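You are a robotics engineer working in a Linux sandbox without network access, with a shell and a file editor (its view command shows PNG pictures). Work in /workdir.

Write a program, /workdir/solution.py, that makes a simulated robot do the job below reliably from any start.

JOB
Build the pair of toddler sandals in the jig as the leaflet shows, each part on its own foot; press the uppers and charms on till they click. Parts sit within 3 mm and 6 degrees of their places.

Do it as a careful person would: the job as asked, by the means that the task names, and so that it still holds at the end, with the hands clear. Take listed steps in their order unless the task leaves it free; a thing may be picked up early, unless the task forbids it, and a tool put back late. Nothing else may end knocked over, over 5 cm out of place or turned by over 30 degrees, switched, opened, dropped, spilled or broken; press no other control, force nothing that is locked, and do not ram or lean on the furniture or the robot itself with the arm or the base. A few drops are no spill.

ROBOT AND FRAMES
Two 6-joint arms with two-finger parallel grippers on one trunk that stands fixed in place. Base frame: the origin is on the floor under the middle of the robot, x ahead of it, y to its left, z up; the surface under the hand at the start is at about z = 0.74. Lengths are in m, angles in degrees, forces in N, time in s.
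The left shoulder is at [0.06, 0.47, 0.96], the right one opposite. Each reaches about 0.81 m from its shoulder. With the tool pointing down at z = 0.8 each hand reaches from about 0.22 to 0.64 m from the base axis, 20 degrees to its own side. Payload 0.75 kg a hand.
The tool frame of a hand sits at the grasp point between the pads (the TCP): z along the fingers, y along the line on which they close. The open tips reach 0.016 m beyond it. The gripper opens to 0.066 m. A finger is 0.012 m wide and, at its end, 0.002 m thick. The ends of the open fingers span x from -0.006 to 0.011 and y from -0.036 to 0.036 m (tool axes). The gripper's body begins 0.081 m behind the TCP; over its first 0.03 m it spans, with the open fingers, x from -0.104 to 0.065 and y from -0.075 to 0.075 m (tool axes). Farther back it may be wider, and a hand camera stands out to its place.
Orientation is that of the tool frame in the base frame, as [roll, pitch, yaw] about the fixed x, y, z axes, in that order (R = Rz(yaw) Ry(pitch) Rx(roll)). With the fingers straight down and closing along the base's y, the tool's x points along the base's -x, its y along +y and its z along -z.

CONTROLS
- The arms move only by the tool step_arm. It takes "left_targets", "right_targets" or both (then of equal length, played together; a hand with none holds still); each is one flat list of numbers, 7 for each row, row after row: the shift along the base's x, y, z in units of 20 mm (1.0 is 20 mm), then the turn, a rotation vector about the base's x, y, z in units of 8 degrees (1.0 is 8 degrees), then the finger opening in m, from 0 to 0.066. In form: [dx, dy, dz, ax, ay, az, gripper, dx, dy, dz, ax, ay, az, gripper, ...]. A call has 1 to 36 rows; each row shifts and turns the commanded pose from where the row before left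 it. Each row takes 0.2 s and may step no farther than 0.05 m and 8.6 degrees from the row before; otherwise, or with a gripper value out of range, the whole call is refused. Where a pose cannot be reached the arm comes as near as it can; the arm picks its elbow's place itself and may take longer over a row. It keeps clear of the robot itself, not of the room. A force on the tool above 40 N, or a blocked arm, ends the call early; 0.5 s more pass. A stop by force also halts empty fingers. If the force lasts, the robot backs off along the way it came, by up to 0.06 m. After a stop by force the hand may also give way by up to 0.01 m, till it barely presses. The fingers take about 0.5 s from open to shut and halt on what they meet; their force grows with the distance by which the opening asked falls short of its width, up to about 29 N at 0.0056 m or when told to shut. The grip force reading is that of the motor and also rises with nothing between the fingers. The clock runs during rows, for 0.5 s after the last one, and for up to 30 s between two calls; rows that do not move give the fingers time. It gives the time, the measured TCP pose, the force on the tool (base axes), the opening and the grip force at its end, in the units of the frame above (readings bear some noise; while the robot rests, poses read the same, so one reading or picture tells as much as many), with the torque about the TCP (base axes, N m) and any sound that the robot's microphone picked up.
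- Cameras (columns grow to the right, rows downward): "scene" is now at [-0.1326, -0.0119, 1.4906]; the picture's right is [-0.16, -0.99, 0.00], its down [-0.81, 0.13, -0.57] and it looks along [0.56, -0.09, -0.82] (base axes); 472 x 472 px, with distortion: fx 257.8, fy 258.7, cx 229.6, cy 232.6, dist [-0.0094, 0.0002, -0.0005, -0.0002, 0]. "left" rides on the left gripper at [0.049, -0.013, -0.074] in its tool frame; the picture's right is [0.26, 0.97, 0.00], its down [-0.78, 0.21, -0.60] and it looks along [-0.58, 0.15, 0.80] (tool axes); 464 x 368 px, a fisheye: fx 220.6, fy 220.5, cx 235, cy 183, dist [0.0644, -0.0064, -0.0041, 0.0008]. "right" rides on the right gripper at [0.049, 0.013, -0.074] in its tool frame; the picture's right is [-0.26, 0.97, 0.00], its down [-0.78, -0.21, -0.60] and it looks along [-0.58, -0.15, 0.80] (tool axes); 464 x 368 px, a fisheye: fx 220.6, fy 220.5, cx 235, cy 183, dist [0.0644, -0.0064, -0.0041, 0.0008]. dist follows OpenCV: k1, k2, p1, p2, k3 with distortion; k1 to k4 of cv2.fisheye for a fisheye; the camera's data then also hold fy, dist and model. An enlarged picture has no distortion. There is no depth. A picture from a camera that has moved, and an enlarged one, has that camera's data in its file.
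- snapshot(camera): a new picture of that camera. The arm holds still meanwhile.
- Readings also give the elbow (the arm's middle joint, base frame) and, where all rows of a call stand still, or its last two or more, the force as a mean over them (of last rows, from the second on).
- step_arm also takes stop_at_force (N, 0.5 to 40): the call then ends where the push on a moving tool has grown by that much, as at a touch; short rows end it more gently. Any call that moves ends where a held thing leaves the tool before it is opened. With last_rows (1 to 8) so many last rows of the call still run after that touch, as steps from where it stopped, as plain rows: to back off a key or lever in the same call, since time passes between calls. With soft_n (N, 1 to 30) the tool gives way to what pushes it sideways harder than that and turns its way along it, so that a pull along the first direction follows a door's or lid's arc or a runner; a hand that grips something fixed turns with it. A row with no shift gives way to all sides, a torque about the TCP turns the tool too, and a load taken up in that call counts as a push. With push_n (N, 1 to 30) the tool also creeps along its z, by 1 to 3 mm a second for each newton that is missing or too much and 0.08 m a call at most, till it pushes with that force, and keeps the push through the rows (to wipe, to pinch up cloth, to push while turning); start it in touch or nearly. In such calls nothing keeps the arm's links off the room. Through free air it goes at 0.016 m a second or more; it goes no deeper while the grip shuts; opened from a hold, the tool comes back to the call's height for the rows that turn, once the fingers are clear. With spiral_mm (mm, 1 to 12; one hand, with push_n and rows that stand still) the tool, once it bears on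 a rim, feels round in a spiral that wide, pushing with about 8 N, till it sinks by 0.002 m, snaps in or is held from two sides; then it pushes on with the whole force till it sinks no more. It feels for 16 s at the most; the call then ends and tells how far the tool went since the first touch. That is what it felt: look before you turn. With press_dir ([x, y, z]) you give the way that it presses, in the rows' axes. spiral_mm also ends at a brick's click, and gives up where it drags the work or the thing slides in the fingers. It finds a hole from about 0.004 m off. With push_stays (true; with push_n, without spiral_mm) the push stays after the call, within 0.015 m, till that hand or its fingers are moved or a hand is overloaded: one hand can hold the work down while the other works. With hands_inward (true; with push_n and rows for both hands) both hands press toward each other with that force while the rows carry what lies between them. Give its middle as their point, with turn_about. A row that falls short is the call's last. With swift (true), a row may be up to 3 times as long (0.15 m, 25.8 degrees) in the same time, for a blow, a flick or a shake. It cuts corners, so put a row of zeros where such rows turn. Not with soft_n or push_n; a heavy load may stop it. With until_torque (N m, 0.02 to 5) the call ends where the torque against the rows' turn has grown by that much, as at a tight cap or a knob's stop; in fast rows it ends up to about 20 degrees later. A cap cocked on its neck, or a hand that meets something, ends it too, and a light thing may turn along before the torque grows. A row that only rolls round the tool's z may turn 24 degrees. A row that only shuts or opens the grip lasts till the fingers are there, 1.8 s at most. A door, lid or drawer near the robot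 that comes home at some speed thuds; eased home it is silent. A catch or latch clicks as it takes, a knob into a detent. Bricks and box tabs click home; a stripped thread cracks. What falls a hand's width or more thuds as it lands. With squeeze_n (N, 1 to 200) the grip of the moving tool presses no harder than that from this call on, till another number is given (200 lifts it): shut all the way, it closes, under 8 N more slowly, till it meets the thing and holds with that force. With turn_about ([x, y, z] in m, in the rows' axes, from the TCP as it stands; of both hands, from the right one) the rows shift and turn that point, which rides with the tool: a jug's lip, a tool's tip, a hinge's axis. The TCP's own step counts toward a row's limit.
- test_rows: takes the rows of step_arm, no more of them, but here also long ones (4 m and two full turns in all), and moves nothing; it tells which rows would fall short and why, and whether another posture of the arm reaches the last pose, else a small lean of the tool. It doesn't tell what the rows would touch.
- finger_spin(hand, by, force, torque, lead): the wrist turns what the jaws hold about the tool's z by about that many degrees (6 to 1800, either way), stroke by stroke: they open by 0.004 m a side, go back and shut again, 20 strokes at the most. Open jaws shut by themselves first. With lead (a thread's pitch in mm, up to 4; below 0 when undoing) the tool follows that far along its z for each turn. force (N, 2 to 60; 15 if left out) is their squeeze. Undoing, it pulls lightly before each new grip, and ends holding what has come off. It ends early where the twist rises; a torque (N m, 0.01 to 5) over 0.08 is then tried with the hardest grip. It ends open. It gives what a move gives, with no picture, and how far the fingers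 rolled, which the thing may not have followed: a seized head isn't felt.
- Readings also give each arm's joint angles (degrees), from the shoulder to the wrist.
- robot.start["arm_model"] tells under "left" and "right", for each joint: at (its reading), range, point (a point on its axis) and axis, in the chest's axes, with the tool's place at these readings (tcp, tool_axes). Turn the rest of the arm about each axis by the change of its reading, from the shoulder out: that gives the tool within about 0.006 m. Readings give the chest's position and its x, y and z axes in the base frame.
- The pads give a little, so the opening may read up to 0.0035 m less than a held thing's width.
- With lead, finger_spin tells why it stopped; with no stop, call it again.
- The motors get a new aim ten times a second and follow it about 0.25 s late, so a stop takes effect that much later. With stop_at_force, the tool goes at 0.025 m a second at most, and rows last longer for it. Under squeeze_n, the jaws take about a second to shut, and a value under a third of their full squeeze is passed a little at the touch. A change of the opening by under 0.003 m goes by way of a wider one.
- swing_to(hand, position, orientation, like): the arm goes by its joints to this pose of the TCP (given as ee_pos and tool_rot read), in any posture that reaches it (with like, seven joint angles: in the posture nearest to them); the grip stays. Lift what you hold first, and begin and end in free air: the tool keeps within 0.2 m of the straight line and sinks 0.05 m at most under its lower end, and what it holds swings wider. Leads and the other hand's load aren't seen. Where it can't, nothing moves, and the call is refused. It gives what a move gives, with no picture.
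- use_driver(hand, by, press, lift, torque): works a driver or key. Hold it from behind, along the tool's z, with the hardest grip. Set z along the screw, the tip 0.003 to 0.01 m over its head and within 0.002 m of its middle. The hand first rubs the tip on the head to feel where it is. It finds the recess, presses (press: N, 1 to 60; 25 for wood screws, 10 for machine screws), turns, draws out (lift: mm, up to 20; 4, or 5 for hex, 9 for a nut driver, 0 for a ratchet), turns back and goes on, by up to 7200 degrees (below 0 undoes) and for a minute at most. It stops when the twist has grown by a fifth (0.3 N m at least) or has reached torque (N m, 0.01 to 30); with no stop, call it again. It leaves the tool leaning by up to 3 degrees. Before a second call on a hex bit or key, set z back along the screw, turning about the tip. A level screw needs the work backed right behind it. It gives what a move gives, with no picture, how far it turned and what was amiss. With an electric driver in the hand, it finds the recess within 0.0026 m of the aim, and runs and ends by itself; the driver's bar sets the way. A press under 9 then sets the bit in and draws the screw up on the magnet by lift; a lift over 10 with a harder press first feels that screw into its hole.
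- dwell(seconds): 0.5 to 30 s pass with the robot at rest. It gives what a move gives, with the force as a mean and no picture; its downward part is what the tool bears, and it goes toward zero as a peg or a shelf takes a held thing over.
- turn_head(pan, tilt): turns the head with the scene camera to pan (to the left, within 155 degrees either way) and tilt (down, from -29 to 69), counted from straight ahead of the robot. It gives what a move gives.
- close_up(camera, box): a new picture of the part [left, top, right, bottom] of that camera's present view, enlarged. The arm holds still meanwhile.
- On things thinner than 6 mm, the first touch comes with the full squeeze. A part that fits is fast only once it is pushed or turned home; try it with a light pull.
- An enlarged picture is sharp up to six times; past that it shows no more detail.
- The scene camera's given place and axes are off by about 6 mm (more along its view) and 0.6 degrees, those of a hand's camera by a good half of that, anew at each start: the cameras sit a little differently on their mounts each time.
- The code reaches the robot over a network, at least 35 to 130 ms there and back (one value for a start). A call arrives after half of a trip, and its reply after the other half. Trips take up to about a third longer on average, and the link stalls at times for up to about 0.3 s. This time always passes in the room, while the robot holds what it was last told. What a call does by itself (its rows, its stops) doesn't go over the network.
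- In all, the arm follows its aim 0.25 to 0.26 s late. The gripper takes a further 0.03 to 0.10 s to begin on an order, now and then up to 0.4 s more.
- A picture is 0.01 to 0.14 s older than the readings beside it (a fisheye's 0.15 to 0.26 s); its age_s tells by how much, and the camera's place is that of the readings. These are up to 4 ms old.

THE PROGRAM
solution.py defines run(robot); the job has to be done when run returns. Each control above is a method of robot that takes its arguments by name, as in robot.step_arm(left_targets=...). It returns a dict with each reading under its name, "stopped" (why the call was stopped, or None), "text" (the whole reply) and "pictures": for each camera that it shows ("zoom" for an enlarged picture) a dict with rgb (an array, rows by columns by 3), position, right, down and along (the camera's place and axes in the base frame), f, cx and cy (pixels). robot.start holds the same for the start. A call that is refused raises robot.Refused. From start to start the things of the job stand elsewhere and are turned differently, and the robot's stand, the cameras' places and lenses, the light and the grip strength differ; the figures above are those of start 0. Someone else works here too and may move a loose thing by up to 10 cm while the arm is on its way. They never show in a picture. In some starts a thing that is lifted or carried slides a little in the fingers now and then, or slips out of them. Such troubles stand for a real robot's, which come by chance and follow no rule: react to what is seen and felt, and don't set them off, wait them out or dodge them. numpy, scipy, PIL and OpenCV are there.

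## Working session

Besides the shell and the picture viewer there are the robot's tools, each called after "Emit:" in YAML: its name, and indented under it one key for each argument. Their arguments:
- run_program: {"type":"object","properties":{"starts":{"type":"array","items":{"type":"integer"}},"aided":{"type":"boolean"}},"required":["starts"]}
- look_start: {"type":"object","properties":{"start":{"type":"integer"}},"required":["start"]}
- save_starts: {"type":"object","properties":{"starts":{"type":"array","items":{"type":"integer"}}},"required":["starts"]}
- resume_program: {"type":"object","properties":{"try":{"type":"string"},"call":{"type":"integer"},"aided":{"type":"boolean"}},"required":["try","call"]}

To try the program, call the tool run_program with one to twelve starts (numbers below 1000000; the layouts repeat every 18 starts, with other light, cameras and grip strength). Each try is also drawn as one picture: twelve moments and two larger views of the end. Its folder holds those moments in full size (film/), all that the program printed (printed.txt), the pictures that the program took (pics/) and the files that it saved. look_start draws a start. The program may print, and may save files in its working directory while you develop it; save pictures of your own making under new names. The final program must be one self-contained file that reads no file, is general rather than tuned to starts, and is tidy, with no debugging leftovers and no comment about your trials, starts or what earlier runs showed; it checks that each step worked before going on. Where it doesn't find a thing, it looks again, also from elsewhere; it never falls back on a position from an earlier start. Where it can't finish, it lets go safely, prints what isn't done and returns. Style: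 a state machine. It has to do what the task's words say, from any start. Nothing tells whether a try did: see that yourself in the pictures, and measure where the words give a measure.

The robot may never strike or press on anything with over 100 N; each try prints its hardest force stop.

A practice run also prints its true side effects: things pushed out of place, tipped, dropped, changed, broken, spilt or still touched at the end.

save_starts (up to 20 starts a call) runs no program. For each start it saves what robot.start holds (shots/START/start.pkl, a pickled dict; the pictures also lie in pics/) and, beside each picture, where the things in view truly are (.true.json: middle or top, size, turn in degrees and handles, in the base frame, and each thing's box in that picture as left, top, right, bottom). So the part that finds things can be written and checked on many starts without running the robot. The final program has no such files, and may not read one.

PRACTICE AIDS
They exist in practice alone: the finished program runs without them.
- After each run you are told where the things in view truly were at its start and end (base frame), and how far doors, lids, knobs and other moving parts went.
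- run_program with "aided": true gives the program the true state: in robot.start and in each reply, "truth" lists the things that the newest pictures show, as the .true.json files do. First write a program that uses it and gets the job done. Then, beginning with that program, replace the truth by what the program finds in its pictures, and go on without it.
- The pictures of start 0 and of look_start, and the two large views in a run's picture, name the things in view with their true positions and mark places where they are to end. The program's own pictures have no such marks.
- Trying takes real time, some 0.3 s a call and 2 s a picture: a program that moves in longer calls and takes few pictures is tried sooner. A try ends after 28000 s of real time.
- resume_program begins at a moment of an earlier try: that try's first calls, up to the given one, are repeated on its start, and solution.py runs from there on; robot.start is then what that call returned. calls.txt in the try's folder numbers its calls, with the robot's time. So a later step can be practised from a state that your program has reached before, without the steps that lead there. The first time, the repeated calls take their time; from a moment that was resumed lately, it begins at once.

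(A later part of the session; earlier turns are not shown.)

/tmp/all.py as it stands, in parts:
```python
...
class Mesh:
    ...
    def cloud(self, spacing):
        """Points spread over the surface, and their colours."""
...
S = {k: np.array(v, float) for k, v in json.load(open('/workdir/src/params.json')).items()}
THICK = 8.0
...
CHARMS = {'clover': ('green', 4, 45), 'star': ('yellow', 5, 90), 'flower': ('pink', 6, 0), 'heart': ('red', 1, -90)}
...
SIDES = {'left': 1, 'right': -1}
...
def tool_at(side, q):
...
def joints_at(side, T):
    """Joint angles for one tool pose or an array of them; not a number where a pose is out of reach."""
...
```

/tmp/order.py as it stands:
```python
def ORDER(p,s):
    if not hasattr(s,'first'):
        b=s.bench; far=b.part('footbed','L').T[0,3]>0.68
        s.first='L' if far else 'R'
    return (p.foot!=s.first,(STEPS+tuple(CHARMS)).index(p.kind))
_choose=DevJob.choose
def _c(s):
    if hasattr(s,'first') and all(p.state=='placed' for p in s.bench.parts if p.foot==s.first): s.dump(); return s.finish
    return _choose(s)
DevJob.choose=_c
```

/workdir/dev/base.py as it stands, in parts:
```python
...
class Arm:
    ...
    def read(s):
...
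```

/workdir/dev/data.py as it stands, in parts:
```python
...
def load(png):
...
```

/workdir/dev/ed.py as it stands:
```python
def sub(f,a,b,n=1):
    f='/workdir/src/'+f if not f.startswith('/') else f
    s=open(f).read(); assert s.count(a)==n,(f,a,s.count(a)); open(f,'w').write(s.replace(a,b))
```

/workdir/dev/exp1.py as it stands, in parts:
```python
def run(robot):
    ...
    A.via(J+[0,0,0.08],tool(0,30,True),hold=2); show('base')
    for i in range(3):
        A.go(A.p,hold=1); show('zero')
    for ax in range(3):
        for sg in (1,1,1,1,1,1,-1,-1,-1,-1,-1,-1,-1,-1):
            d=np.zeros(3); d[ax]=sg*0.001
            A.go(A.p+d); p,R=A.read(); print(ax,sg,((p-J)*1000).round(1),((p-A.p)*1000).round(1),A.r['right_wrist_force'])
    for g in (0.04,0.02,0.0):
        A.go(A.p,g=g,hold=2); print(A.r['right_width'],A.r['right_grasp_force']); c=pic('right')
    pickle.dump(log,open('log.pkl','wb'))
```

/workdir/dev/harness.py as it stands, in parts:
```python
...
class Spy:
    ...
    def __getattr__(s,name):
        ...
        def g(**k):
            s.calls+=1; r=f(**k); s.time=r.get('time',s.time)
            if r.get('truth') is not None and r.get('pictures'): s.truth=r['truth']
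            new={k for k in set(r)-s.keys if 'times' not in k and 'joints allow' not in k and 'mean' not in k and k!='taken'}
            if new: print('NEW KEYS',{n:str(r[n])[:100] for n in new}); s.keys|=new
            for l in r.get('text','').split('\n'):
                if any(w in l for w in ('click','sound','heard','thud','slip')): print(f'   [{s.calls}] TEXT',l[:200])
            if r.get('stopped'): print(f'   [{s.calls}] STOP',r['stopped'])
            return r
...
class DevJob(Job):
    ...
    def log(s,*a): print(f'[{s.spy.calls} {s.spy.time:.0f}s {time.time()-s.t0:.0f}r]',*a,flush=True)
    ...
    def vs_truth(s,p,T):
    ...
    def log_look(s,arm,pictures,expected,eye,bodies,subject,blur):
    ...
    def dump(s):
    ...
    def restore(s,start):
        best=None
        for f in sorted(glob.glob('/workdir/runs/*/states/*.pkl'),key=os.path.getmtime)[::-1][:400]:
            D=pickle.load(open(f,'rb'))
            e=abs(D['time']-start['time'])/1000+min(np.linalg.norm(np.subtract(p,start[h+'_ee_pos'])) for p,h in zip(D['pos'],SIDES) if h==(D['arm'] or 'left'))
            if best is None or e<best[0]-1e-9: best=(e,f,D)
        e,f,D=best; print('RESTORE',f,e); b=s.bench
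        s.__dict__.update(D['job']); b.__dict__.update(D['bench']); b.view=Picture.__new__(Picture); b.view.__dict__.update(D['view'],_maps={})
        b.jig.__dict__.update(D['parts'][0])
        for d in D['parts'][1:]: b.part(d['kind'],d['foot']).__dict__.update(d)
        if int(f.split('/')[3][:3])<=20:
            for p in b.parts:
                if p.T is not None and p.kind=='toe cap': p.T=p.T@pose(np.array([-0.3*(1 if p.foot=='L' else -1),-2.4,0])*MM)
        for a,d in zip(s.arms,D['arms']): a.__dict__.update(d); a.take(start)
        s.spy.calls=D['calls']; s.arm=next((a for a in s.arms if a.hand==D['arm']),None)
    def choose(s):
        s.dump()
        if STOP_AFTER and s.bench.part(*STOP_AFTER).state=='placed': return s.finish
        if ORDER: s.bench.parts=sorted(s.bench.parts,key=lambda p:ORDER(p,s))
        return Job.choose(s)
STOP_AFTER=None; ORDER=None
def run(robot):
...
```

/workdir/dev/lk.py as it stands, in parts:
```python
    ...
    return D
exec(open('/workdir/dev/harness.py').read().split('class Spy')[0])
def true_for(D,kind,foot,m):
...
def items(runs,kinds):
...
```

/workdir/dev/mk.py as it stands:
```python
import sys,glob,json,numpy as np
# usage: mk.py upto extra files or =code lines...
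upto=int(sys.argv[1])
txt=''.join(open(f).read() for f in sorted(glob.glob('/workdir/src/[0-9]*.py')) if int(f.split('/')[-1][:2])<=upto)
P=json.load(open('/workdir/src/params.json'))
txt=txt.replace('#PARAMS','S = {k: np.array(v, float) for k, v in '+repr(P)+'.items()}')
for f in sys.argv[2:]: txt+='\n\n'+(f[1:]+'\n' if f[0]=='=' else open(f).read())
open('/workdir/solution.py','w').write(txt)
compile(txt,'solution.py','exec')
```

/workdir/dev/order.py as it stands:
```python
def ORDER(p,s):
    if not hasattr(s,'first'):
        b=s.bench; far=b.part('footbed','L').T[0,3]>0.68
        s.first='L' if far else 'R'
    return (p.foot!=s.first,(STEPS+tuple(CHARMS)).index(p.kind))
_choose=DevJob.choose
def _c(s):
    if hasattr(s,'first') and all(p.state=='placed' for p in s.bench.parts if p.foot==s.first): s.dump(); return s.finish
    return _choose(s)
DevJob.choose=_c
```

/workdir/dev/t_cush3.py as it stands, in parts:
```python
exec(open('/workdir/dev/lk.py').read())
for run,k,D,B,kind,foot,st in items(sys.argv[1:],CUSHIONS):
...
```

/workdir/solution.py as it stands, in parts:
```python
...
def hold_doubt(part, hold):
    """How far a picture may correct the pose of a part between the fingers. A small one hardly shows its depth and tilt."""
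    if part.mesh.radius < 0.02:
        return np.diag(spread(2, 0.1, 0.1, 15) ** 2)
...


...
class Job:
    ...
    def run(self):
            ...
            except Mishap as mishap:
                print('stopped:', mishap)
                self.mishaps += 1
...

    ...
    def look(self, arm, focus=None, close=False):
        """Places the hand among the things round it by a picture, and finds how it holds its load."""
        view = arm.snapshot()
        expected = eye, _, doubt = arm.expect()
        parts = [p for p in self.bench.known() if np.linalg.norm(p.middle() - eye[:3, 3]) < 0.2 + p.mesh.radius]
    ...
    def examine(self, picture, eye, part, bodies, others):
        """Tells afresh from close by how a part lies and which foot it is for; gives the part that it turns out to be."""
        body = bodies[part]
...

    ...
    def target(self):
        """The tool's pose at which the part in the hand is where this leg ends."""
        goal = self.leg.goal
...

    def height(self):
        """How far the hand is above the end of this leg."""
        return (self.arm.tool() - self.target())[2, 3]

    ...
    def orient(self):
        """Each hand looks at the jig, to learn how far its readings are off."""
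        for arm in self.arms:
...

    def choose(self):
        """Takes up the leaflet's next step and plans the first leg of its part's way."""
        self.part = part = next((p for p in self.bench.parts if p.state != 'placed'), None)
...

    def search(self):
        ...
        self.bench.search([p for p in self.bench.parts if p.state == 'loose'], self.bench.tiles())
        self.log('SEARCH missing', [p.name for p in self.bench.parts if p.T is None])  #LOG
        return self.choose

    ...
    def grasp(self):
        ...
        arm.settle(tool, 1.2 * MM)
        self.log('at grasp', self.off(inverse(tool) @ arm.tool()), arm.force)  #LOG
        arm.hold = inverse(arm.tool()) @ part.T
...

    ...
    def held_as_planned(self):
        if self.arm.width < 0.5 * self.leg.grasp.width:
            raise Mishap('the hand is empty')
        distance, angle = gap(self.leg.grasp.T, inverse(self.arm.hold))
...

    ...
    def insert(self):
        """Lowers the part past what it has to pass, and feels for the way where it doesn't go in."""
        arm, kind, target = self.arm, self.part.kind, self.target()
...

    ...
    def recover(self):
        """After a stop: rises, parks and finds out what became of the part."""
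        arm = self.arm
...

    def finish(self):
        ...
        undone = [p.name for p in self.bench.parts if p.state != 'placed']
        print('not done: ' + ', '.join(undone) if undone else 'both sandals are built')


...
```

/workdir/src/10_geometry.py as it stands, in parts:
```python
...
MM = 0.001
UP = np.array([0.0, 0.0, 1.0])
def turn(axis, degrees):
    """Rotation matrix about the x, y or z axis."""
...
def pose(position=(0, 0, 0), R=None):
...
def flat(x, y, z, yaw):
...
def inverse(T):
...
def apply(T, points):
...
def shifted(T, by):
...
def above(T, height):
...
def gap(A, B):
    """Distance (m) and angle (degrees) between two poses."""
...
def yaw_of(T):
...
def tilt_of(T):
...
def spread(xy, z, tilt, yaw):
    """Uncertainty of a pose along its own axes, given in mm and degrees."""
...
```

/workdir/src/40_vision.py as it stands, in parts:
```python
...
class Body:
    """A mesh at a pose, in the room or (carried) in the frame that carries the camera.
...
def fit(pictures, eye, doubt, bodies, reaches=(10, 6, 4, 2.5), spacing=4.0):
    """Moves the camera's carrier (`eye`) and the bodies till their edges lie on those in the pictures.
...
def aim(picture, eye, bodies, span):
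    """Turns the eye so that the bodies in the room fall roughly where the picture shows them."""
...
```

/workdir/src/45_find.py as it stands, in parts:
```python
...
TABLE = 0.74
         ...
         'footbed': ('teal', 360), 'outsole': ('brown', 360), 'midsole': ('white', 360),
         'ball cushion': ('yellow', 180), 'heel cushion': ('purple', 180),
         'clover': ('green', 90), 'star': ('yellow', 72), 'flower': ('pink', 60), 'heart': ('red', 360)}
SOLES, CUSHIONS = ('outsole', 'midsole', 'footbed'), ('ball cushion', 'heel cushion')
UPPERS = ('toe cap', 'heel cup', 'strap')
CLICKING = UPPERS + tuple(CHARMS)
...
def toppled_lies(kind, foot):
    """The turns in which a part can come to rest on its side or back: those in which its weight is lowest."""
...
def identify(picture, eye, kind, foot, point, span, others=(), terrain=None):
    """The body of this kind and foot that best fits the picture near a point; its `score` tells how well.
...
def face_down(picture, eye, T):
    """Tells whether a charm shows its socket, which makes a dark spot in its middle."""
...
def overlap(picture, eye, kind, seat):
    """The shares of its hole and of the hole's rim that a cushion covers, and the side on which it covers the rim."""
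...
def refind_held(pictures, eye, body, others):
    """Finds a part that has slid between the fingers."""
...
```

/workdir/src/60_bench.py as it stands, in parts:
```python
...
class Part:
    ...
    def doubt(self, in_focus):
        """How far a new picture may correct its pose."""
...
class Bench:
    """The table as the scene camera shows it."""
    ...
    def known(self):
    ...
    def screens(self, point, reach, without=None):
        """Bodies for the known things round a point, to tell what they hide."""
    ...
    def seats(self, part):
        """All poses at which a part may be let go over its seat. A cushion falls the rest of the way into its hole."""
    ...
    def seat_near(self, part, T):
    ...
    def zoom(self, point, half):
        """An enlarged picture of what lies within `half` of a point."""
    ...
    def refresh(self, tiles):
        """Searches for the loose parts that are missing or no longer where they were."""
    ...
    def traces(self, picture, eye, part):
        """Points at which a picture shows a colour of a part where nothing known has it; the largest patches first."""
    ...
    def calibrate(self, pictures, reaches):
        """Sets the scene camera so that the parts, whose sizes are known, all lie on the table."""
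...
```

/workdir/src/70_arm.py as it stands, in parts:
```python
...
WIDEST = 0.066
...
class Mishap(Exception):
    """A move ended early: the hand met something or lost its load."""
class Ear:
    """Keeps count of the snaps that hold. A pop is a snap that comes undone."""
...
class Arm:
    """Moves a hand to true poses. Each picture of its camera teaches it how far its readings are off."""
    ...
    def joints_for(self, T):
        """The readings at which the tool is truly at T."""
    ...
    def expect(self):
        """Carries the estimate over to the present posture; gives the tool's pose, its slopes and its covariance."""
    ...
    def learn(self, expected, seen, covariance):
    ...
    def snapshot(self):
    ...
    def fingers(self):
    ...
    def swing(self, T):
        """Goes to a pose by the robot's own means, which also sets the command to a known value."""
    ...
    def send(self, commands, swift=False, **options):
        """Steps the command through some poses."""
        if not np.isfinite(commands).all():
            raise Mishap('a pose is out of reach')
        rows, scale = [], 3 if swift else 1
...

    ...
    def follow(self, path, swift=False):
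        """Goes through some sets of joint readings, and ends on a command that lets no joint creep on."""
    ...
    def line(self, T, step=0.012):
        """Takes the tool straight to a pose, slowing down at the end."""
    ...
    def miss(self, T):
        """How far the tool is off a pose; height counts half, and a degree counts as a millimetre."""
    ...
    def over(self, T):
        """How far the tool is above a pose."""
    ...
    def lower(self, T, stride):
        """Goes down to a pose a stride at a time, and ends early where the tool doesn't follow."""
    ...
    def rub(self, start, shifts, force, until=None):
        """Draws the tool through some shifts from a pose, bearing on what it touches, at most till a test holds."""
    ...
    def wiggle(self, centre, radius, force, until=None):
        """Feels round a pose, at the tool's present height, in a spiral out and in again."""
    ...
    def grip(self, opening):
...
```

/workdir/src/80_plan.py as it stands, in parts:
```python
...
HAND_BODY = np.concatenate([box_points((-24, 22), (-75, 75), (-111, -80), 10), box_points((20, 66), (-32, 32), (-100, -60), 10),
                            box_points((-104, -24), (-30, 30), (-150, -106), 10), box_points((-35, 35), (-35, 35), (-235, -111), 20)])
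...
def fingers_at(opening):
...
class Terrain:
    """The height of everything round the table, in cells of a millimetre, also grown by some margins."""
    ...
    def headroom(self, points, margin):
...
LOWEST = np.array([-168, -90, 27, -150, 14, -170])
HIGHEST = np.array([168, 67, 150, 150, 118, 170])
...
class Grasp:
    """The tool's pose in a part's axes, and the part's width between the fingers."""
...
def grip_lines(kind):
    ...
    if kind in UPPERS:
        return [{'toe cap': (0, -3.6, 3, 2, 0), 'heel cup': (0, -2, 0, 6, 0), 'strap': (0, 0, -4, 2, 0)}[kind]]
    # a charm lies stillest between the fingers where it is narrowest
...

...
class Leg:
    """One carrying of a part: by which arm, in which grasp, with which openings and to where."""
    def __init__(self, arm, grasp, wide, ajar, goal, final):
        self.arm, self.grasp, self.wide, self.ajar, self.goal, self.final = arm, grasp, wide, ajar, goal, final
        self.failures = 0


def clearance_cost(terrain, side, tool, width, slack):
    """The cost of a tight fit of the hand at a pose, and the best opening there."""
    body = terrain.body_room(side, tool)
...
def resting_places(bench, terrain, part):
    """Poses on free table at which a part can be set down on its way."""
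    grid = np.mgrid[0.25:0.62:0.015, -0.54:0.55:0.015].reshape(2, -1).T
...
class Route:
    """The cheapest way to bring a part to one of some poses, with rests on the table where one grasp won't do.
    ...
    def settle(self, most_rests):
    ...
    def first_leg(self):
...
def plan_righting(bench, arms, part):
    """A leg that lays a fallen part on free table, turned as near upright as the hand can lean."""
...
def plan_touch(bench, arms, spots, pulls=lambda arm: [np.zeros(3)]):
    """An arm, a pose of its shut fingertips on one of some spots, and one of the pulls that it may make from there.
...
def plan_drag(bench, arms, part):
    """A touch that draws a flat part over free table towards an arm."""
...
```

```bash
cd /workdir; cat > src/90_job.py <<'EOF'


# ---------------------------------------------------------------- the job

HOVER = 0.06
# how far above the pose at which it is let go a part meets the pins, pegs, stud or rim that it has to pass
MOUTH = {'outsole': 0.009, 'midsole': 0.0228, 'footbed': 0.0148, **dict.fromkeys(UPPERS, 0.0068),
         **dict.fromkeys(CHARMS, 0.005), **dict.fromkeys(CUSHIONS, 0.0026)}
MOST_TRIES, MOST_MISHAPS = 24, 20


def hold_doubt(part, hold):
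    """How far a picture may correct the pose of a part between the fingers. A small one hardly shows its depth and tilt."""
    if part.small:
        return np.diag(spread(2, 0.1, 0.1, 1.5 if part.kind == 'ball cushion' else 15) ** 2)
    axes = block_diag(hold[:3, :3].T, hold[:3, :3].T)
    return axes @ np.diag(np.r_[3 * MM, 0.7 * MM, 2 * MM, np.radians([1.5, 3, 2 if part.kind in SOLES else 6])] ** 2) @ axes.T


def parking(arm):
    return pose((0.26, 0.62 * arm.side, 1.05), turn('y', 180))


class Job:
    """The state machine. Each state is a method that returns the next one, or None at the end."""

    def __init__(self, robot):
        self.robot, self.bench, self.ear = robot, Bench(robot), Ear()
        self.arms = [Arm(robot, hand, self.ear) for hand in SIDES]
        self.part = self.leg = self.arm = None
        self.spots = []  # where a lost part is still to be looked for
        self.pressed_again = []
        self.mishaps, self.unsure = 0, False

    def run(self):
        state = self.prepare
        while state:
            try:
                state = state()
            except (Mishap, self.robot.Refused) as mishap:
                print('stopped:', mishap)
                self.mishaps += 1
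                state = self.recover if self.mishaps < MOST_MISHAPS else self.give_up if self.mishaps < MOST_MISHAPS + 3 else None
        undone = [p.name for p in self.bench.parts if p.state != 'placed']
        if self.unsure:
            undone.append('a part that popped may not have clicked again')
        print('not done: ' + ', '.join(undone) if undone else 'both sandals are built')

    # -- seeing

    def look(self, arm, focus=None, close=False):
        """Places the hand among the things round it by a picture, and finds how it holds its load.

        Gives the closest picture that it took, and the hand's pose."""
        view = arm.snapshot()
        expected = eye, _, doubt = arm.expect()
        parts = [p for p in self.bench.known() if p is self.bench.jig or np.linalg.norm(p.middle() - eye[:3, 3]) < 0.2 + p.mesh.radius]
        bodies = {p: Body(p.mesh, p.T, p.doubt(p is focus)) for p in parts}
        if arm.held:
            bodies[arm.held] = Body(arm.held.mesh, arm.hold, arm.hold_doubt, carried=True)
        subject = arm.held or focus
        scene = [*bodies.values(), arm.fingers()]
        sigma = np.sqrt(np.diag(doubt))
        blur = 220 * (sigma[:3].max() / 0.15 + sigma[3:].max())
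        if blur > 3.5:
            eye = aim(view, eye, [Body(b.mesh, b.T, carried=b.carried, mute=b.carried) for b in scene], int(min(3 * blur, 70)))
        eye, covariance = fit([view], eye, doubt, scene, (14, 9, 6, 4, 2.5) if blur > 3.5 else (7, 4, 2.5))
        pictures = [view]
        if subject in bodies:
            body = bodies[subject]
            if close or subject.small:
                middle = apply(eye, body.middle()) if body.carried else body.middle()
                pictures.append(arm.zoom(view, eye, middle, min(subject.mesh.radius + 0.016, 0.07)))
            others = [Body(b.mesh, b.T, carried=b.carried, mute=True) for b in scene if b is not body]
            searched = True
            if body.carried and body.support < 0.55:
                refind_held(pictures, eye, body, others)
            elif subject.state == 'loose' and subject.kind not in SOLES and (not subject.examined or body.support < 0.55):
                subject = self.examine(pictures[-1], eye, subject, bodies, others)
            else:
                searched = False
            if searched or len(pictures) > 1:
                eye, covariance = fit(pictures, eye, doubt, scene, (10, 7, 4, 2.5))
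        self.log_look(arm, pictures, expected, eye, bodies, subject, blur)  #LOG
        if subject not in bodies or bodies[subject].carried or bodies[subject].support > 0.4:
            arm.learn(expected, eye, covariance)
        for part, body in bodies.items():
            part.support = body.support
            if body.support > 0.4 and body.carried:
                arm.hold = body.T
            elif body.support > 0.4:
                part.T = body.T
        return pictures[-1], eye

    def examine(self, picture, eye, part, bodies, others):
        """Tells afresh from close by how a part lies and which foot it is for; gives the part that it turns out to be."""
        body = bodies[part]
        twins = [part] + [p for p in self.bench.known() if p.kind == part.kind and p.shape != part.shape and not (p.examined or part.fallen)]
        terrain = Terrain(self.bench, without=part) if part.fallen else None
        found = {p: identify(picture, eye, *p.shape, body.middle(), 0.012, others, terrain) for p in twins}
        best = max(twins, key=lambda p: found[p].score + 0.03 * (p is part) if found[p] else 0)
        self.log('examine', part.name, {p.name: b and (round(b.score, 2), b.askew, round(tilt_of(b.T))) for p, b in found.items()}, found[best] and self.off(inverse(part.T) @ found[best].T))  #LOG
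        if found[best] is None or found[best].support < 0.4:
            return part
        if best is not part:
            part.T = best.T
            bodies.pop(best, None)
            bodies[best] = bodies.pop(part)
        best.T, best.askew, best.examined = found[best].T, found[best].askew, True
        if best.fallen and best.kind in CHARMS and tilt_of(best.T) < 45 and face_down(picture, eye, best.T):
            best.T = best.T @ pose(UP * THICK * MM, turn('y', 180))
        body.__init__(best.mesh, best.T, best.doubt(True))
        return best

    # -- moving

    def travel(self, arm, T):
        """Takes a hand through free air, in an arc that clears what stands on the table; gently where it carries a part."""
        terrain = Terrain(self.bench)
        hand = np.r_[HAND_BODY, fingers_at(arm.opening)[::5]]
        if arm.held:
            hand = np.r_[hand, apply(arm.hold, arm.held.mesh.cloud(4 * MM)[0])]
        start, end = arm.q, arm.joints_for(T)
        if not np.isfinite(end).all():
            raise Mishap('a pose is out of reach')
        n = int(max(np.abs(end - start) / ((5, 5, 5, 10, 10, 12) if arm.held else (9, 9, 9, 16, 16, 18)))) + 3
        shares = np.linspace(0, 1, n + 1)
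        shares = (shares + (1 - np.cos(np.pi * shares)) / 2) / 2
        direct = start + shares[:, None] * (end - start)
        tools = np.array([tool_at(arm.side, q) for q in direct])
        offset = (1 - shares)[:, None] * (arm.tool() - tools[0])[:3, 3] + shares[:, None] * (T - tools[-1])[:3, 3]
        best, room = direct, -np.inf
        for back, rise in [(0, 0), (0, 0.02), (0, 0.05), (0.04, 0.02), (0.04, 0.06), (0, 0.1), (0.09, 0.04), (0.09, 0.1), (0.15, 0.1)]:
            arc = tools.copy()
            arc[:, :3, 3] += np.sqrt(np.abs(np.sin(np.pi * shares)))[:, None] * (-back, 0, rise)
            path = joints_at(arm.side, arc)
            if ((path > LOWEST - 4) & (path < HIGHEST + 2.5)).all():
                clear = terrain.headroom(hand @ arc[:, :3, :3].transpose(0, 2, 1) + (arc[:, :3, 3] + offset)[:, None], 12)
                if clear[1:-1].min() > room:
                    best, room = path, clear[1:-1].min()
                if room > min(clear[0], clear[-1], 0.03) - 0.002:
                    break
        if room < 0.02:  #LOG
            self.log('travel', arm.hand, n, 'room', round(room, 3), back, rise)  #LOG
        arm.lag = np.zeros(6)
        arm.follow([*best[1:], end], swift=True)

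    def park(self, arm):
        if not arm.parked:
            self.arm = arm
            if not arm.held:
                arm.opening = WIDEST
            self.travel(arm, parking(arm))
            arm.parked = True

    def use(self, arm):
        for other in self.arms:
            if other is not arm:
                self.park(other)
        self.arm, arm.parked = arm, False

    def reach(self, plan, opening):
        """Brings a hand over a planned touch; tells whether there is one."""
        if plan:
            arm, tool, _ = plan
            self.use(arm)
            arm.opening = opening
            self.travel(arm, above(tool, HOVER))
        return bool(plan)

    def peek(self, point):
        """Brings a hand's camera over a point; tells whether one can get there."""
        spots = [(np.r_[point[:2], TABLE + 0.055] - (back, 0, 0), 40 * back) for back in (0, 0.04, 0.08)]
        return self.reach(plan_touch(self.bench, self.arms, spots), WIDEST)

    # -- keeping track

    def target(self):
        """The tool's pose at which the part in the hand is where this leg ends."""
        goal = self.leg.goal
        if self.leg.final:
            goal = min(self.bench.seats(self.part), key=lambda T: gap(T, self.leg.goal)[1])
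        return goal @ inverse(self.arm.hold)

    def height(self):
        """How far the hand is above the end of this leg."""
        return self.arm.over(self.target())

    def held_as_planned(self):
        if self.arm.width < 0.5 * self.leg.grasp.width:
            raise Mishap('the hand is empty')
        distance, angle = gap(self.leg.grasp.T, inverse(self.arm.hold))
        return distance < 0.004 and angle < 7

    def gone_in(self):
        mouth = MOUTH[self.part.kind]
        return self.ear.clicked or self.height() < mouth - min(0.003, 0.7 * mouth)

    def all_fast(self):
        """Tells whether the part in the hand has clicked, and nothing has come undone."""
        return self.ear.clicked and self.ear.holding > len(self.bench.fastened())

    def come_undone(self):
        """After a pop that no snap has made good: the next fastened part to press again, the nearest first."""
        fastened = self.bench.fastened()
        if self.ear.holding < len(fastened):
            suspects = [p for p in fastened if p not in self.pressed_again]
            if suspects:
                near = (self.pressed_again or [self.part])[0].last_seen
                self.pressed_again.append(min(suspects, key=lambda p: np.linalg.norm((p.T[:3, 3] - near)[:2]) + 0.01 * p.small))
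                return self.pressed_again[-1]
            self.unsure = True
        self.ear.holding, self.pressed_again = len(fastened), []
        return None

    def unhand(self):
        """Notes that the part has left the hand where this leg ends."""
        part, arm = self.part, self.arm
        T = self.target() @ arm.hold
        part.T, part.state = (self.bench.seat_near(part, T), 'placed') if self.leg.final else (T, 'loose')
        part.fallen = part.askew = part.askew and part.small or tilt_of(T) > 3 or not self.leg.final and part.askew
        part.examined, part.last_seen, arm.held = not part.fallen, part.T[:3, 3], None

    # -- states: getting ready

    def prepare(self):
        for arm in self.arms:
            self.arm = arm
            arm.swing(pose((0.33, 0.40 * arm.side, 0.93), turn('y', 180)))
            arm.calibrate()
            arm.opening = WIDEST
            arm.swing(parking(arm))
            arm.parked = True
        return self.survey

    def survey(self):
        views = (0, 52), (0, 42), (15, 58), (-15, 58)
        return self.orient if any(self.bench.survey(pan, tilt) for pan, tilt in views) else None

    def orient(self):
        """Each hand looks at the jig, to learn how far its readings are off."""
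        for arm in self.arms:
            self.use(arm)
            x, y = self.bench.jig.T[:2, 3]
            for height, heading in ((0.16, -25), (0.11, -60)):
                R = turn('z', 180 + heading * arm.side) @ turn('y', 200)
                self.travel(arm, pose((x - 0.05, y * 0.5 + 0.1 * arm.side, TABLE + height), R))
                self.look(arm)
        return self.choose

    def choose(self):
        """Takes up the leaflet's next step and plans the first leg of its part's way."""
        self.part = part = self.come_undone() or next((p for p in self.bench.parts if p.state != 'placed'), None)
        if part is None or part.state == 'loose' and part.tries >= MOST_TRIES:
            return self.finish
        part.tries += 1
        if part.T is None:
            return self.search
        part.last_seen = part.middle()
        if tilt_of(part.T) > (8 if part.small else 30):
            self.leg = plan_righting(self.bench, self.arms, part)
        else:
            self.leg = Route(self.bench, self.arms, part).first_leg()
        self.log('CHOOSE', part.name, self.leg and self.leg.route)  #LOG
        if self.leg is None:
            return self.drag if part.state == 'loose' and part.kind not in UPPERS else self.lose
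        return self.approach

    # -- states: finding a part again

    def lose(self):
        """The part isn't where or as it was thought to be. When that happens again, it may have fallen."""
        part = self.part
        if part.state == 'placed':
            return self.choose
        part.misses += 1
        part.T, part.fallen = None, part.fallen or part.misses > 1
        return self.search

    def search(self):
        bench, part = self.bench, self.part
        for arm in self.arms:
            self.park(arm)
        tiles = bench.tiles()
        bench.refresh(tiles)
        self.log('SEARCH missing', [p.name for p in self.bench.parts if p.T is None])  #LOG
        if part is None or part.T is not None:
            return self.choose
        self.spots = [point for tile, _ in tiles for point in bench.traces(tile, bench.eye, part)]
        self.spots += [part.last_seen] * (part.last_seen is not None)
        if part.misses > 2 or not self.spots:
            self.spots += [np.array([x, y, TABLE]) for y in np.linspace(-0.5, 0.5, 6) for x in (0.32, 0.55)]
        part.misses += 1
        return self.scout

    def scout(self):
        """Looks from close by for a part that may have fallen over, or onto something."""
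        bench, part = self.bench, self.part
        if not self.spots:
            return self.choose
        self.log('SCOUT', part.name, self.spots[0], len(self.spots))  #LOG
        if not self.peek(self.spots.pop(0)):
            return self.scout
        arm, radius = self.arm, part.mesh.radius
        view, eye = self.look(arm)
        for point in bench.traces(view, eye, part):
            picture = view if part.kind in SOLES else arm.zoom(view, eye, point, 1.7 * radius + 0.015)
            others = bench.screens(point, 2 * radius + 0.04) + [arm.fingers()]
            body = identify(picture, eye, *part.shape, point, 0.01 + 0.7 * radius, others, Terrain(bench))
            self.log_scout(picture, eye, point, body)  #LOG
            if body and body.score > 0.7:
                part.T, part.askew, part.fallen, part.examined = body.T, body.askew, True, False
                return self.choose
        return self.scout

    def drag(self):
        """Draws a flat part that no grasp reaches nearer, under the shut fingertips."""
        part, plan = self.part, plan_drag(self.bench, self.arms, self.part)
        planned = part.T
        if self.reach(plan, 0.008):
            arm, tool, pull = plan
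            self.look(arm, part)
            if part.support > 0.4 and gap(planned, part.T)[0] < 0.008:
                self.stroke(part.T @ inverse(planned) @ tool, pull)
                arm.rise(HOVER)
        part.T = None
        return self.search

    def stroke(self, tool, pull):
        arm = self.arm
        arm.line(above(tool, 0.01))
        arm.lower(tool, 0.005)
        arm.press(5)
        self.log('stroke', arm.force, (arm.tool() - tool)[:3, 3] / MM, pull)  #LOG
        arm.rub(arm.tool(), np.linspace(0, 1, 16)[1:, None] * pull, 5)
        self.log('stroked', arm.force, (arm.tool() - tool)[:3, 3] / MM)  #LOG

    # -- states: picking up

    def approach(self):
        part, leg = self.part, self.leg
        self.use(leg.arm)
        arm, planned = self.arm, part.T
        arm.opening = leg.wide
        self.travel(arm, above(part.T @ leg.grasp.T, HOVER))
        self.look(arm, part)
        distance, angle = gap(planned, part.T)
        if distance > 0.008 or angle > 8:
            return self.choose
        return self.grasp if part.support > 0.4 else self.lose

    def grasp(self):
        part, leg, arm = self.part, self.leg, self.arm
        height, planned = 0.022 if part.kind in UPPERS else 0.012, part.T
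        arm.line(above(part.T @ leg.grasp.T, height))
        self.look(arm, part)
        distance, angle = gap(planned, part.T)
        if part.support < 0.4 or distance > 0.008 or angle > 20:
            arm.rise(HOVER - height)
            return self.lose if part.support < 0.4 else self.choose
        tool = part.T @ leg.grasp.T
        if arm.miss(above(tool, height)) > 1.2 * MM:
            arm.settle(above(tool, height), 1.2 * MM)
        arm.settle(tool, 1.2 * MM)
        self.log('at grasp', self.off(inverse(tool) @ arm.tool()), arm.force)  #LOG
        arm.hold = inverse(arm.tool()) @ part.T
        arm.grip(0)
        self.log('gripped', arm.width, round(leg.grasp.width, 4), arm.reply[arm.hand + '_grasp_force'])  #LOG
        if abs(arm.width - leg.grasp.width) > min(0.004, 0.75 * leg.grasp.width):
            arm.grip(leg.wide)
            arm.rise(HOVER)
            return self.lose
        self.ear.clicked = part.state == 'placed'
        arm.held, part.state, arm.hold_doubt = part, 'held', hold_doubt(part, arm.hold)
        if self.ear.clicked:
            return self.press
        arm.rise(HOVER)
        return self.carry

    # -- states: putting down

    def carry(self):
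        arm = self.arm
        self.travel(arm, above(self.target(), HOVER))
        self.look(arm)
        if not self.held_as_planned():
            return self.replan
        return self.align if self.leg.final else self.set_down

    def replan(self):
        """The part has shifted in the fingers or doesn't go home: plans its way anew, or puts it back."""
        part, arm = self.part, self.arm
        part.tries += 1
        grasp = Grasp(inverse(arm.hold), arm.width)
        leg = Route(self.bench, self.arms, part, (arm, grasp)).first_leg() if part.tries < MOST_TRIES and self.leg.upright() else None
        self.leg = leg or Leg(arm, grasp, WIDEST, arm.width + 0.008, part.T if self.leg.final else self.leg.goal, False)
        self.log('REPLAN', leg and leg.route)  #LOG
        return self.carry if part.tries < MOST_TRIES + 4 else self.give_up

    def set_down(self):
        arm, target = self.arm, self.target()
        arm.line(above(target, 0.008))
        if self.height() < 0.012:
            arm.line(target, step=0.004)
        self.log('set down', (arm.tool() - target)[:3, 3] / MM, arm.force)  #LOG
        if self.height() < 0.006 or not self.leg.upright():
            return self.release
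        arm.rise(HOVER)
        self.park(arm)
        self.bench.refresh(self.bench.tiles())
        self.use(arm)
        return self.replan

    def align(self):
        arm, mouth = self.arm, MOUTH[self.part.kind]
        arm.line(above(self.target(), mouth + 0.004))
        self.look(arm, close=True)
        if not self.held_as_planned():
            arm.rise(HOVER)
            return self.replan
        arm.settle(above(self.target(), mouth + 0.002), 0.7 * MM)
        return self.insert

    def insert(self):
        """Lowers the part past what it has to pass, and feels for the way where it doesn't go in."""
        arm, kind = self.arm, self.part.kind
        mouth = MOUTH[kind]
        for radius in (0, 2 * MM, 3.2 * MM):
            target = self.target()
            if kind in CUSHIONS and not radius:  # its hole is too shallow to tell by feel that it missed
                arm.line(above(target, mouth - MM), step=0.003)
                continue
            if radius:
                arm.wiggle(target, radius, 3.5, until=None if kind in CUSHIONS else self.gone_in)
                self.log('wiggled', (arm.tool() - above(target, mouth))[:3, 3] / MM, arm.force, self.ear.clicked)  #LOG
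                if self.gone_in() and kind not in CUSHIONS:
                    found = shifted(target, 0.6 * (arm.tool() - target)[:3, 3] * (1, 1, 0))
                    arm.hold = inverse(found) @ target @ arm.hold
            if not self.ear.clicked:
                arm.line(above(self.target(), max(mouth - 0.006, -0.002)), step=0.003)
                self.log('probed', (arm.tool() - above(target, mouth))[:3, 3] / MM, arm.force, self.ear.clicked)  #LOG
            if self.gone_in():
                return self.press if kind in CLICKING else self.lay
        return self.back_off

    def lay(self):
        """Takes a sole or a cushion the rest of the way down."""
        arm, target = self.arm, self.target()
        arm.lower(target, 0.009)
        self.log('lowered', (arm.tool() - target)[:3, 3] / MM, arm.force)  #LOG
        if self.part.kind in SOLES:
            arm.press(6)
            if self.height() > 0.002:
                arm.wiggle(target, 1.5 * MM, 6, until=lambda: self.height() < 0.0015)
            self.log('press 6', (arm.tool() - target)[:3, 3] / MM, arm.force)  #LOG
            if self.height() > 0.007:
                return self.back_off
            arm.press(2)
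        return self.release

    def press(self):
        """Presses an upper or a charm on, harder and harder, till it clicks."""
        arm, target = self.arm, self.target()
        for force in (5, 10, 16, 22):
            if force == 16 and not self.ear.clicked:
                arm.wiggle(target, 1.5 * MM, 7, until=lambda: self.ear.clicked)
            if not self.all_fast():
                arm.press(force)
                self.log('press', force, (arm.tool() - target)[:3, 3] / MM, arm.force, arm.width, self.ear.clicked, self.ear.holding)  #LOG
        if not self.ear.clicked:
            return self.back_off
        # an upper that has popped under its charm clicks again when the opening fingers come down on it
        arm.press(12 if self.part.kind in CHARMS and not self.all_fast() else 4)
        return self.release

    def back_off(self):
        """The part doesn't go home: lifts it off for a new look, and the second time for another hold."""
        arm, part, leg = self.arm, self.part, self.leg
        part.tries += 1
        leg.failures += 1
        self.log('BACK OFF', leg.failures)  #LOG
        arm.line(above(self.target(), HOVER), step=0.008)
        if leg.failures < 2:
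            return self.carry
        part.shunned.append((arm, leg.grasp))
        return self.replan

    def release(self):
        self.unhand()
        self.arm.grip(self.leg.ajar)
        self.arm.rise(HOVER)
        return self.inspect

    # -- states: checking

    def inspect(self):
        """Looks at the part that was let go. One that isn't home counts as loose again."""
        part = self.part
        if self.arm.parked and not self.peek(part.middle()):
            part.state = 'loose'
            return self.lose
        seat = part.T
        picture, eye = self.look(self.arm, part, close=True)
        off = inverse(seat) @ part.T
        self.log('INSPECT', part.name, part.state, self.off(off), round(part.support, 2), self.ear.clicked, self.ear.holding)  #LOG
        if part.state == 'loose':
            return self.choose if part.support > 0.4 else self.lose
        if part.kind in CUSHIONS:
            hole, rim, side = overlap(picture, eye, part.kind, seat)
            self.log('overlap', round(hole, 2), round(rim, 2), side)  #LOG
            if hole > 0.4 and rim > 0.08 and part.faults < 3:
                part.T, self.nudge = seat, -0.004 * side
                return self.tamp
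            home = hole > 0.4
        elif part.kind in SOLES:
            shift = apply(off, part.mesh.vertices) - part.mesh.vertices
            home = part.support > 0.5 and max(shift[:, 2].max(), np.linalg.norm(shift[:, :2].mean(0))) < (3.5 + 0.5 * part.faults) * MM
        else:
            home = self.ear.clicked
        if home:
            part.T, part.fallen, part.askew = seat @ flat(*off[:2, 3], 0, yaw_of(off)), False, False
            return self.choose
        part.faults += 1
        part.state, part.fallen, part.T, self.spots = 'loose', True, None, [part.last_seen]
        return self.scout

    def tamp(self):
        """Rubs a cushion that has caught on the rim into its hole."""
        part = self.part
        part.faults += 1
        plan = plan_touch(self.bench, self.arms, [(apply(part.T, UP * THICK * MM) - self.nudge, 0)])
        if self.reach(plan, 0.008):
            arm, tool, _ = plan
            self.look(arm)
            self.stroke(tool, self.nudge)
            arm.wiggle(shifted(tool, self.nudge), 2.5 * MM, 5)
            arm.rise(HOVER)
            self.peek(part.middle())
        return self.inspect

    # -- states: endings

    def recover(self):
        """After a stop: rises, parks and finds out what became of the part."""
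        arm, part = self.arm, self.part
        if self.bench.jig.T is None:
            return self.prepare
        stop, placed = arm.tool(), bool(arm.held) and self.ear.clicked
        if placed:  # lifting it would pull the sandal out of the jig
            self.unhand()
            arm.grip(self.leg.ajar)
        arm.send([above(arm.command, height) for height in np.linspace(0.01, HOVER, 6)])
        if arm.held and arm.width < 0.5 * self.leg.grasp.width:
            placed = self.leg.final and np.linalg.norm((stop - self.target())[:2, 3]) < 0.006
            self.unhand()
            if not placed:
                part.state, part.fallen, part.T, part.last_seen = 'loose', True, None, stop[:3, 3]
        arm.parked = False
        self.park(arm)
        arm.swing(parking(arm))
        if not arm.held:
            return self.inspect if placed else self.search
        self.bench.refresh(self.bench.tiles())
        self.use(arm)
        return self.replan

    def give_up(self):
        """Lowers what the hand still holds onto whatever is under it, and lets go."""
        arm = self.arm
        if arm.held:
            room = Terrain(self.bench).headroom(apply(arm.tool() @ arm.hold, arm.held.mesh.vertices), 1)
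            arm.lower(above(arm.tool(), -room), 0.01)
            arm.grip(arm.width + 0.01)
            arm.held = None
            arm.rise(HOVER)
        return self.finish

    def finish(self):
        for arm in self.arms:
            self.park(arm)
        return None


def run(robot):
    Job(robot).run()
EOF
python3 - <<'EOF'
exec(open('/workdir/dev/ed.py').read())
sub('80_plan.py','''        self.failures = 0
''','''        self.failures = 0

    def upright(self):
        return tilt_of(self.goal) < 1
''')
sub('90_job.py','''        part.fallen = part.askew = part.askew and part.small or tilt_of(T) > 3 or not self.leg.final and part.askew
''','''        part.fallen = part.askew = not self.leg.final and (part.askew or not self.leg.upright())
''')
sub('90_job.py','''        self.pressed_again = []
        self.mishaps''','''        self.nudge = None  # the way that a cushion still has to go
        self.pressed_again = []
        self.mishaps''')
H='/workdir/dev/harness.py'
sub(H,'''    PLAIN=''','''    def log_scout(s,picture,eye,point,body):
        s.log('scouted',point,body and (round(body.score,2),round(body.support,2),body.askew,round(tilt_of(body.T)),body.middle()),body and s.vs_truth(s.part,body.T))
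        os.makedirs('scouts',exist_ok=True); s.nscout+=1
        pickle.dump(dict(pic={k:v for k,v in picture.__dict__.items() if k not in('rgb','_maps')},eye=eye,point=point,T=body and body.T,shape=s.part.shape,width=s.arm.width,truth=s.spy.truth,known=[(p.kind,p.foot,p.state,p.T) for p in s.bench.known()],table=s.bench.table,leaflet=s.bench.leaflet),open(f'scouts/{s.nscout:03d}.pkl','wb'))
    nscout=0
    PLAIN=''')
sub(H,'''        s.spy.calls=D['calls'];''','''        s.ear.holding=len(b.fastened())
        s.spy.calls=D['calls'];''')
sub(H,'''        return Job.choose(s)
''','''        if s.spy.time>LIMIT or s.mishaps>5: print('HARD STOP'); return None
        return Job.choose(s)
''')
sub(H,'STOP_AFTER=None;','LIMIT=2300; STOP_AFTER=None;')
EOF
cat > /tmp/t1.py <<'EOF'
exec(open('/workdir/dev/lk.py').read())
for kind in ('toe cap','heel cup','strap','ball cushion','heel cushion','clover','star','flower','heart','outsole'):
    t0=time.time(); L=toppled_lies(kind,'L'); print(kind,[(round(tilt_of(R)),round(np.degrees(np.arctan2(R[2,1],R[2,0])))) for R in L],round(time.time()-t0,2))
runs=[os.path.basename(r) for r in sorted(glob.glob('/workdir/runs/02[0]_*')+glob.glob('/workdir/runs/015_*'))]
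for run,k,D,B,kind,foot,st in items(runs,CUSHIONS):
    if st!='placed': continue
    i=[p[:2] for p in D['parts']].index(D['focus']); seat=D['parts'][i][4]
    j=[p[:2] for p in D['parts']].index(('midsole',foot)); mid=D['parts'][j][5]
    xy=S[kind.replace('cushion','hole')][:2]*(1 if foot=='L' else -1,1)
    seat2=mid@pose(np.r_[xy,0]*MM)
    print(run,k,kind,np.array(overlap(D['pictures'][-1],D['eye'],kind,seat)[:2]),np.array(overlap(D['pictures'][-1],D['eye'],kind,seat2)[:2]),(seat2-seat)[:3,3]/MM)
EOF
python3 /tmp/t1.py
```

```text
toe cap [(91, 90), (140, -84)] 0.04
heel cup [(89, -76), (93, 97), (158, -90)] 0.02
strap [(90, -88), (91, 90), (144, -88), (146, 174), (152, -33), (160, 67)] 0.02
ball cushion [(90, -3), (90, -173)] 0.01
heel cushion [(90, -3), (90, -173)] 0.01
clover [(88, 179), (90, -3), (90, -88), (91, 90)] 0.01
star [(89, -56), (90, 17), (91, 90), (92, 162), (93, -125)] 0.01
flower [(89, 29), (90, -88), (90, -153), (91, 90), (91, -28), (93, 150)] 0.01
heart [(88, 42), (90, -88), (94, 137)] 0.01
outsole [] 0.02
015_start0 23 ball cushion [1.   0.19] [1.   0.18] [-0.1   0.12  0.01]
015_start0 32 heel cushion [1. 0.] [1. 0.] [ 0.17 -0.68  0.01]
015_start1 27 ball cushion [1. 0.] [1. 0.] [ 0.05 -0.16  0.01]
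015_start1 39 heel cushion [1. 0.] [1. 0.] [-0.26  0.18  0.  ]
015_start3 23 ball cushion [1.   0.12] [1. 0.] [1.05 1.24 0.  ]
015_start3 28 heel cushion [1. 0.] [1. 0.] [-0.21 -0.16  0.02]
015_start6 35 ball cushion [1. 0.] [1. 0.] [-0.11 -0.21  0.01]
015_start6 40 heel cushion [1. 0.] [1. 0.] [ 0.15 -0.09  0.01]
020_start2 38 ball cushion [1. 0.] [1. 0.] [0.16 0.18 0.01]
020_start2 43 ball cushion [1. 0.] [1. 0.] [-0.05  0.22  0.01]
020_start2 48 heel cushion [0.78 0.  ] [0.79 0.  ] [0.12 0.04 0.  ]
020_start2 68 heel cushion [0.79 0.  ] [0.78 0.  ] [-0.3   0.06  0.01]
020_start4 38 ball cushion [1. 0.] [1. 0.] [-0.28  0.36  0.01]
020_start4 44 ball cushion [1. 0.] [1. 0.] [-0.91 -0.3   0.01]
020_start4 49 heel cushion [1. 0.] [1. 0.] [ 0.22 -1.21  0.01]
020_start4 54 heel cushion [1. 0.] [1. 0.] [-0.09  0.13  0.01]
020_start5 33 ball cushion [1. 0.] [1. 0.] [ 0.04 -0.39  0.01]
020_start5 38 ball cushion [1. 0.] [1. 0.] [-0.05  0.27  0.01]
020_start5 43 heel cushion [1. 0.] [1. 0.] [-0.1  -0.04  0.01]
020_start5 48 heel cushion [1. 0.] [1. 0.] [-0.4  -0.08  0.01]
020_start7 34 ball cushion [1. 0.] [1. 0.] [-0.11  0.12  0.01]
020_start7 39 ball cushion [1. 0.] [1. 0.] [-0.87 -0.23  0.  ]
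020_start7 47 heel cushion [1. 0.] [1. 0.] [ 0.27 -0.01  0.01]
020_start7 52 heel cushion [1. 0.] [1. 0.] [-0.77  0.35  0.01]
```

```bash
cd /workdir; python3 - <<'EOF'
exec(open('/workdir/dev/ed.py').read())
sub('90_job.py','''        if part.kind in CUSHIONS:
            hole, rim, side = overlap(picture, eye, part.kind, seat)
''','''        if part.kind in CUSHIONS:
            seat = self.bench.seat_near(part, seat)
            hole, rim, side = overlap(picture, eye, part.kind, seat)
''')
sub('90_job.py','''            home = hole > 0.4
''','''            home, off = hole > 0.4, np.eye(4)
''')
EOF
python3 dev/vl.py 015_start0 23; grep -A3 "look#23 " runs/015_start0/log.txt | cut -c1-250
```

```text
[141 192s 293r] look#23 right blur 1.3 d [-0.17  0.11  0.97  0.09 -0.11  0.05] Ljig:0.87/316 Routs:0.90/59 Rmids:0.93/453 Rfoot:0.97/113 Rhear:1.00/15 Louts:0.96/47
      focus 0.70/168 moved [-1.37  1.63  1.61 -3.26  0.52 -6.14] true-est [-10.47   3.54   2.56] yaw 5.2 tilt 22
[141 192s 293r] INSPECT right ball cushion [-1.37  1.63  1.61 -3.26  0.52 -6.14] 0.7
[141 192s 294r] CHOOSE right heel cushion [('left', 22, 0.2, [0.46, 0.19], 25), ('left', 22, 0.4, [0.38, 0.03], 25), ('right', 22, 0.2, [0.38, 0.03], 25), ('right', 22, 0.2, [0.42, -0.17], 25)]
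```

View /tmp/a.png

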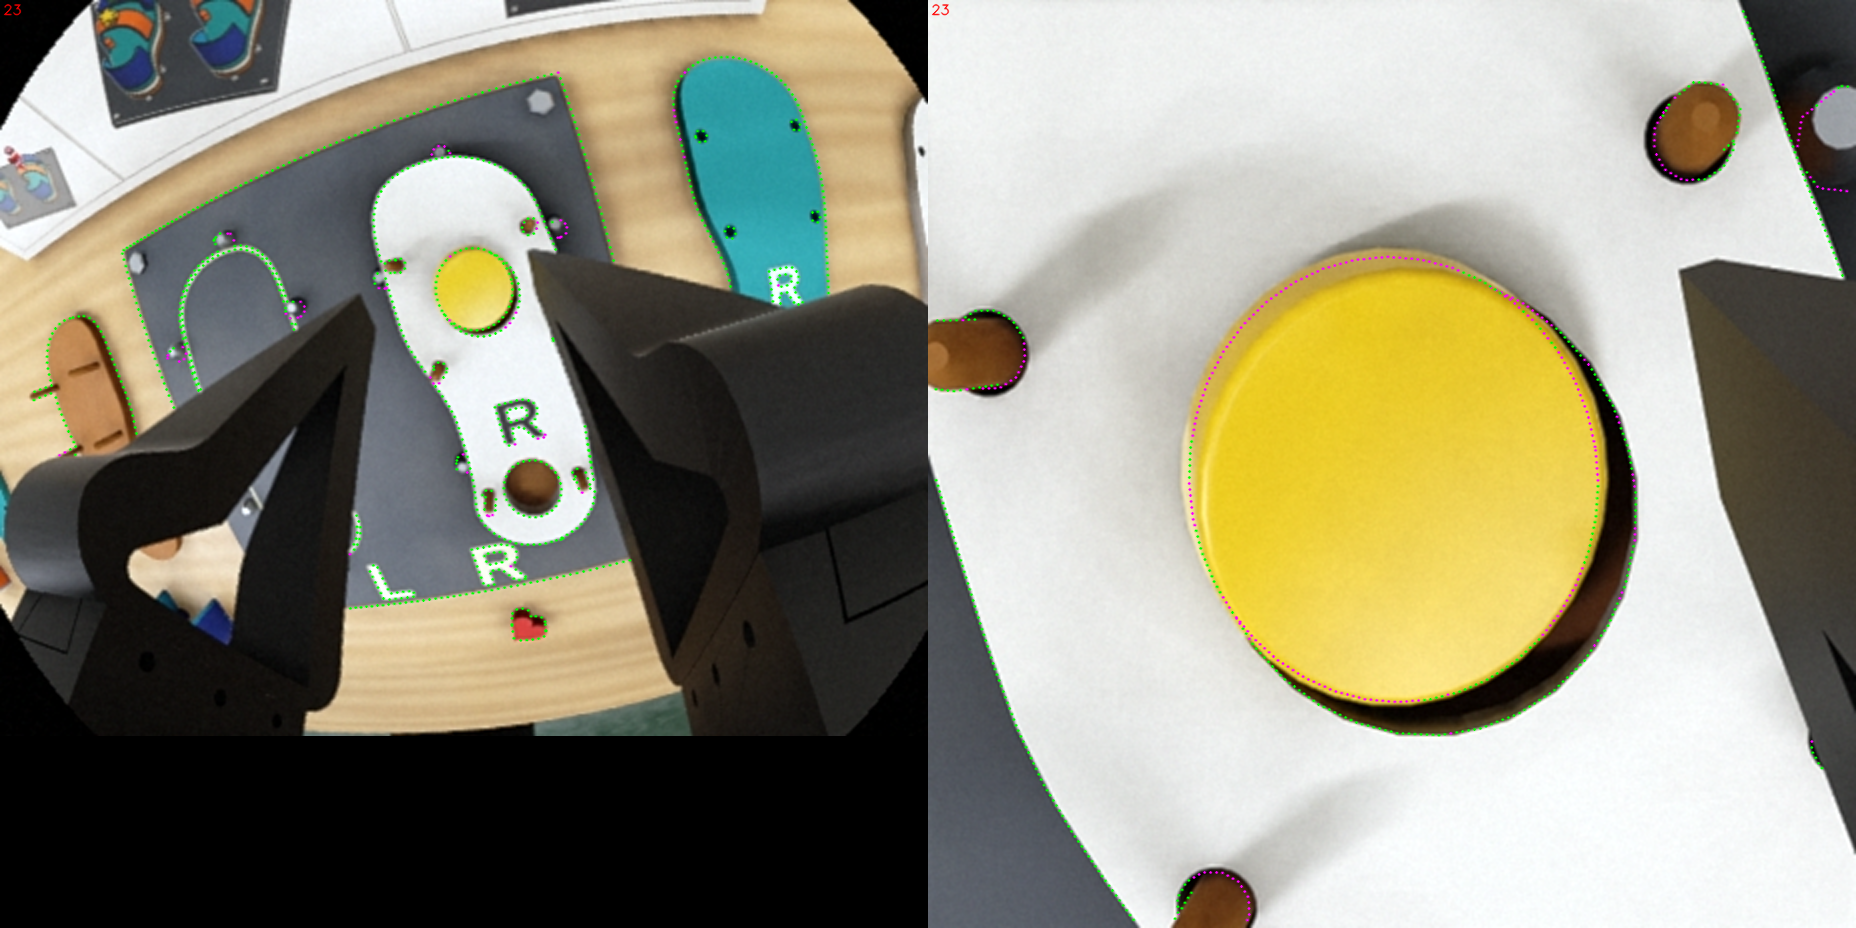

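```bash
cd /workdir; sed -i 's/rim > 0.08/rim > 0.04/' src/90_job.py; python3 dev/mk.py 99 dev/harness.py dev/order.py && python3 -m pyflakes solution.py 2>/dev/null | head
```

```text
(no output)
```

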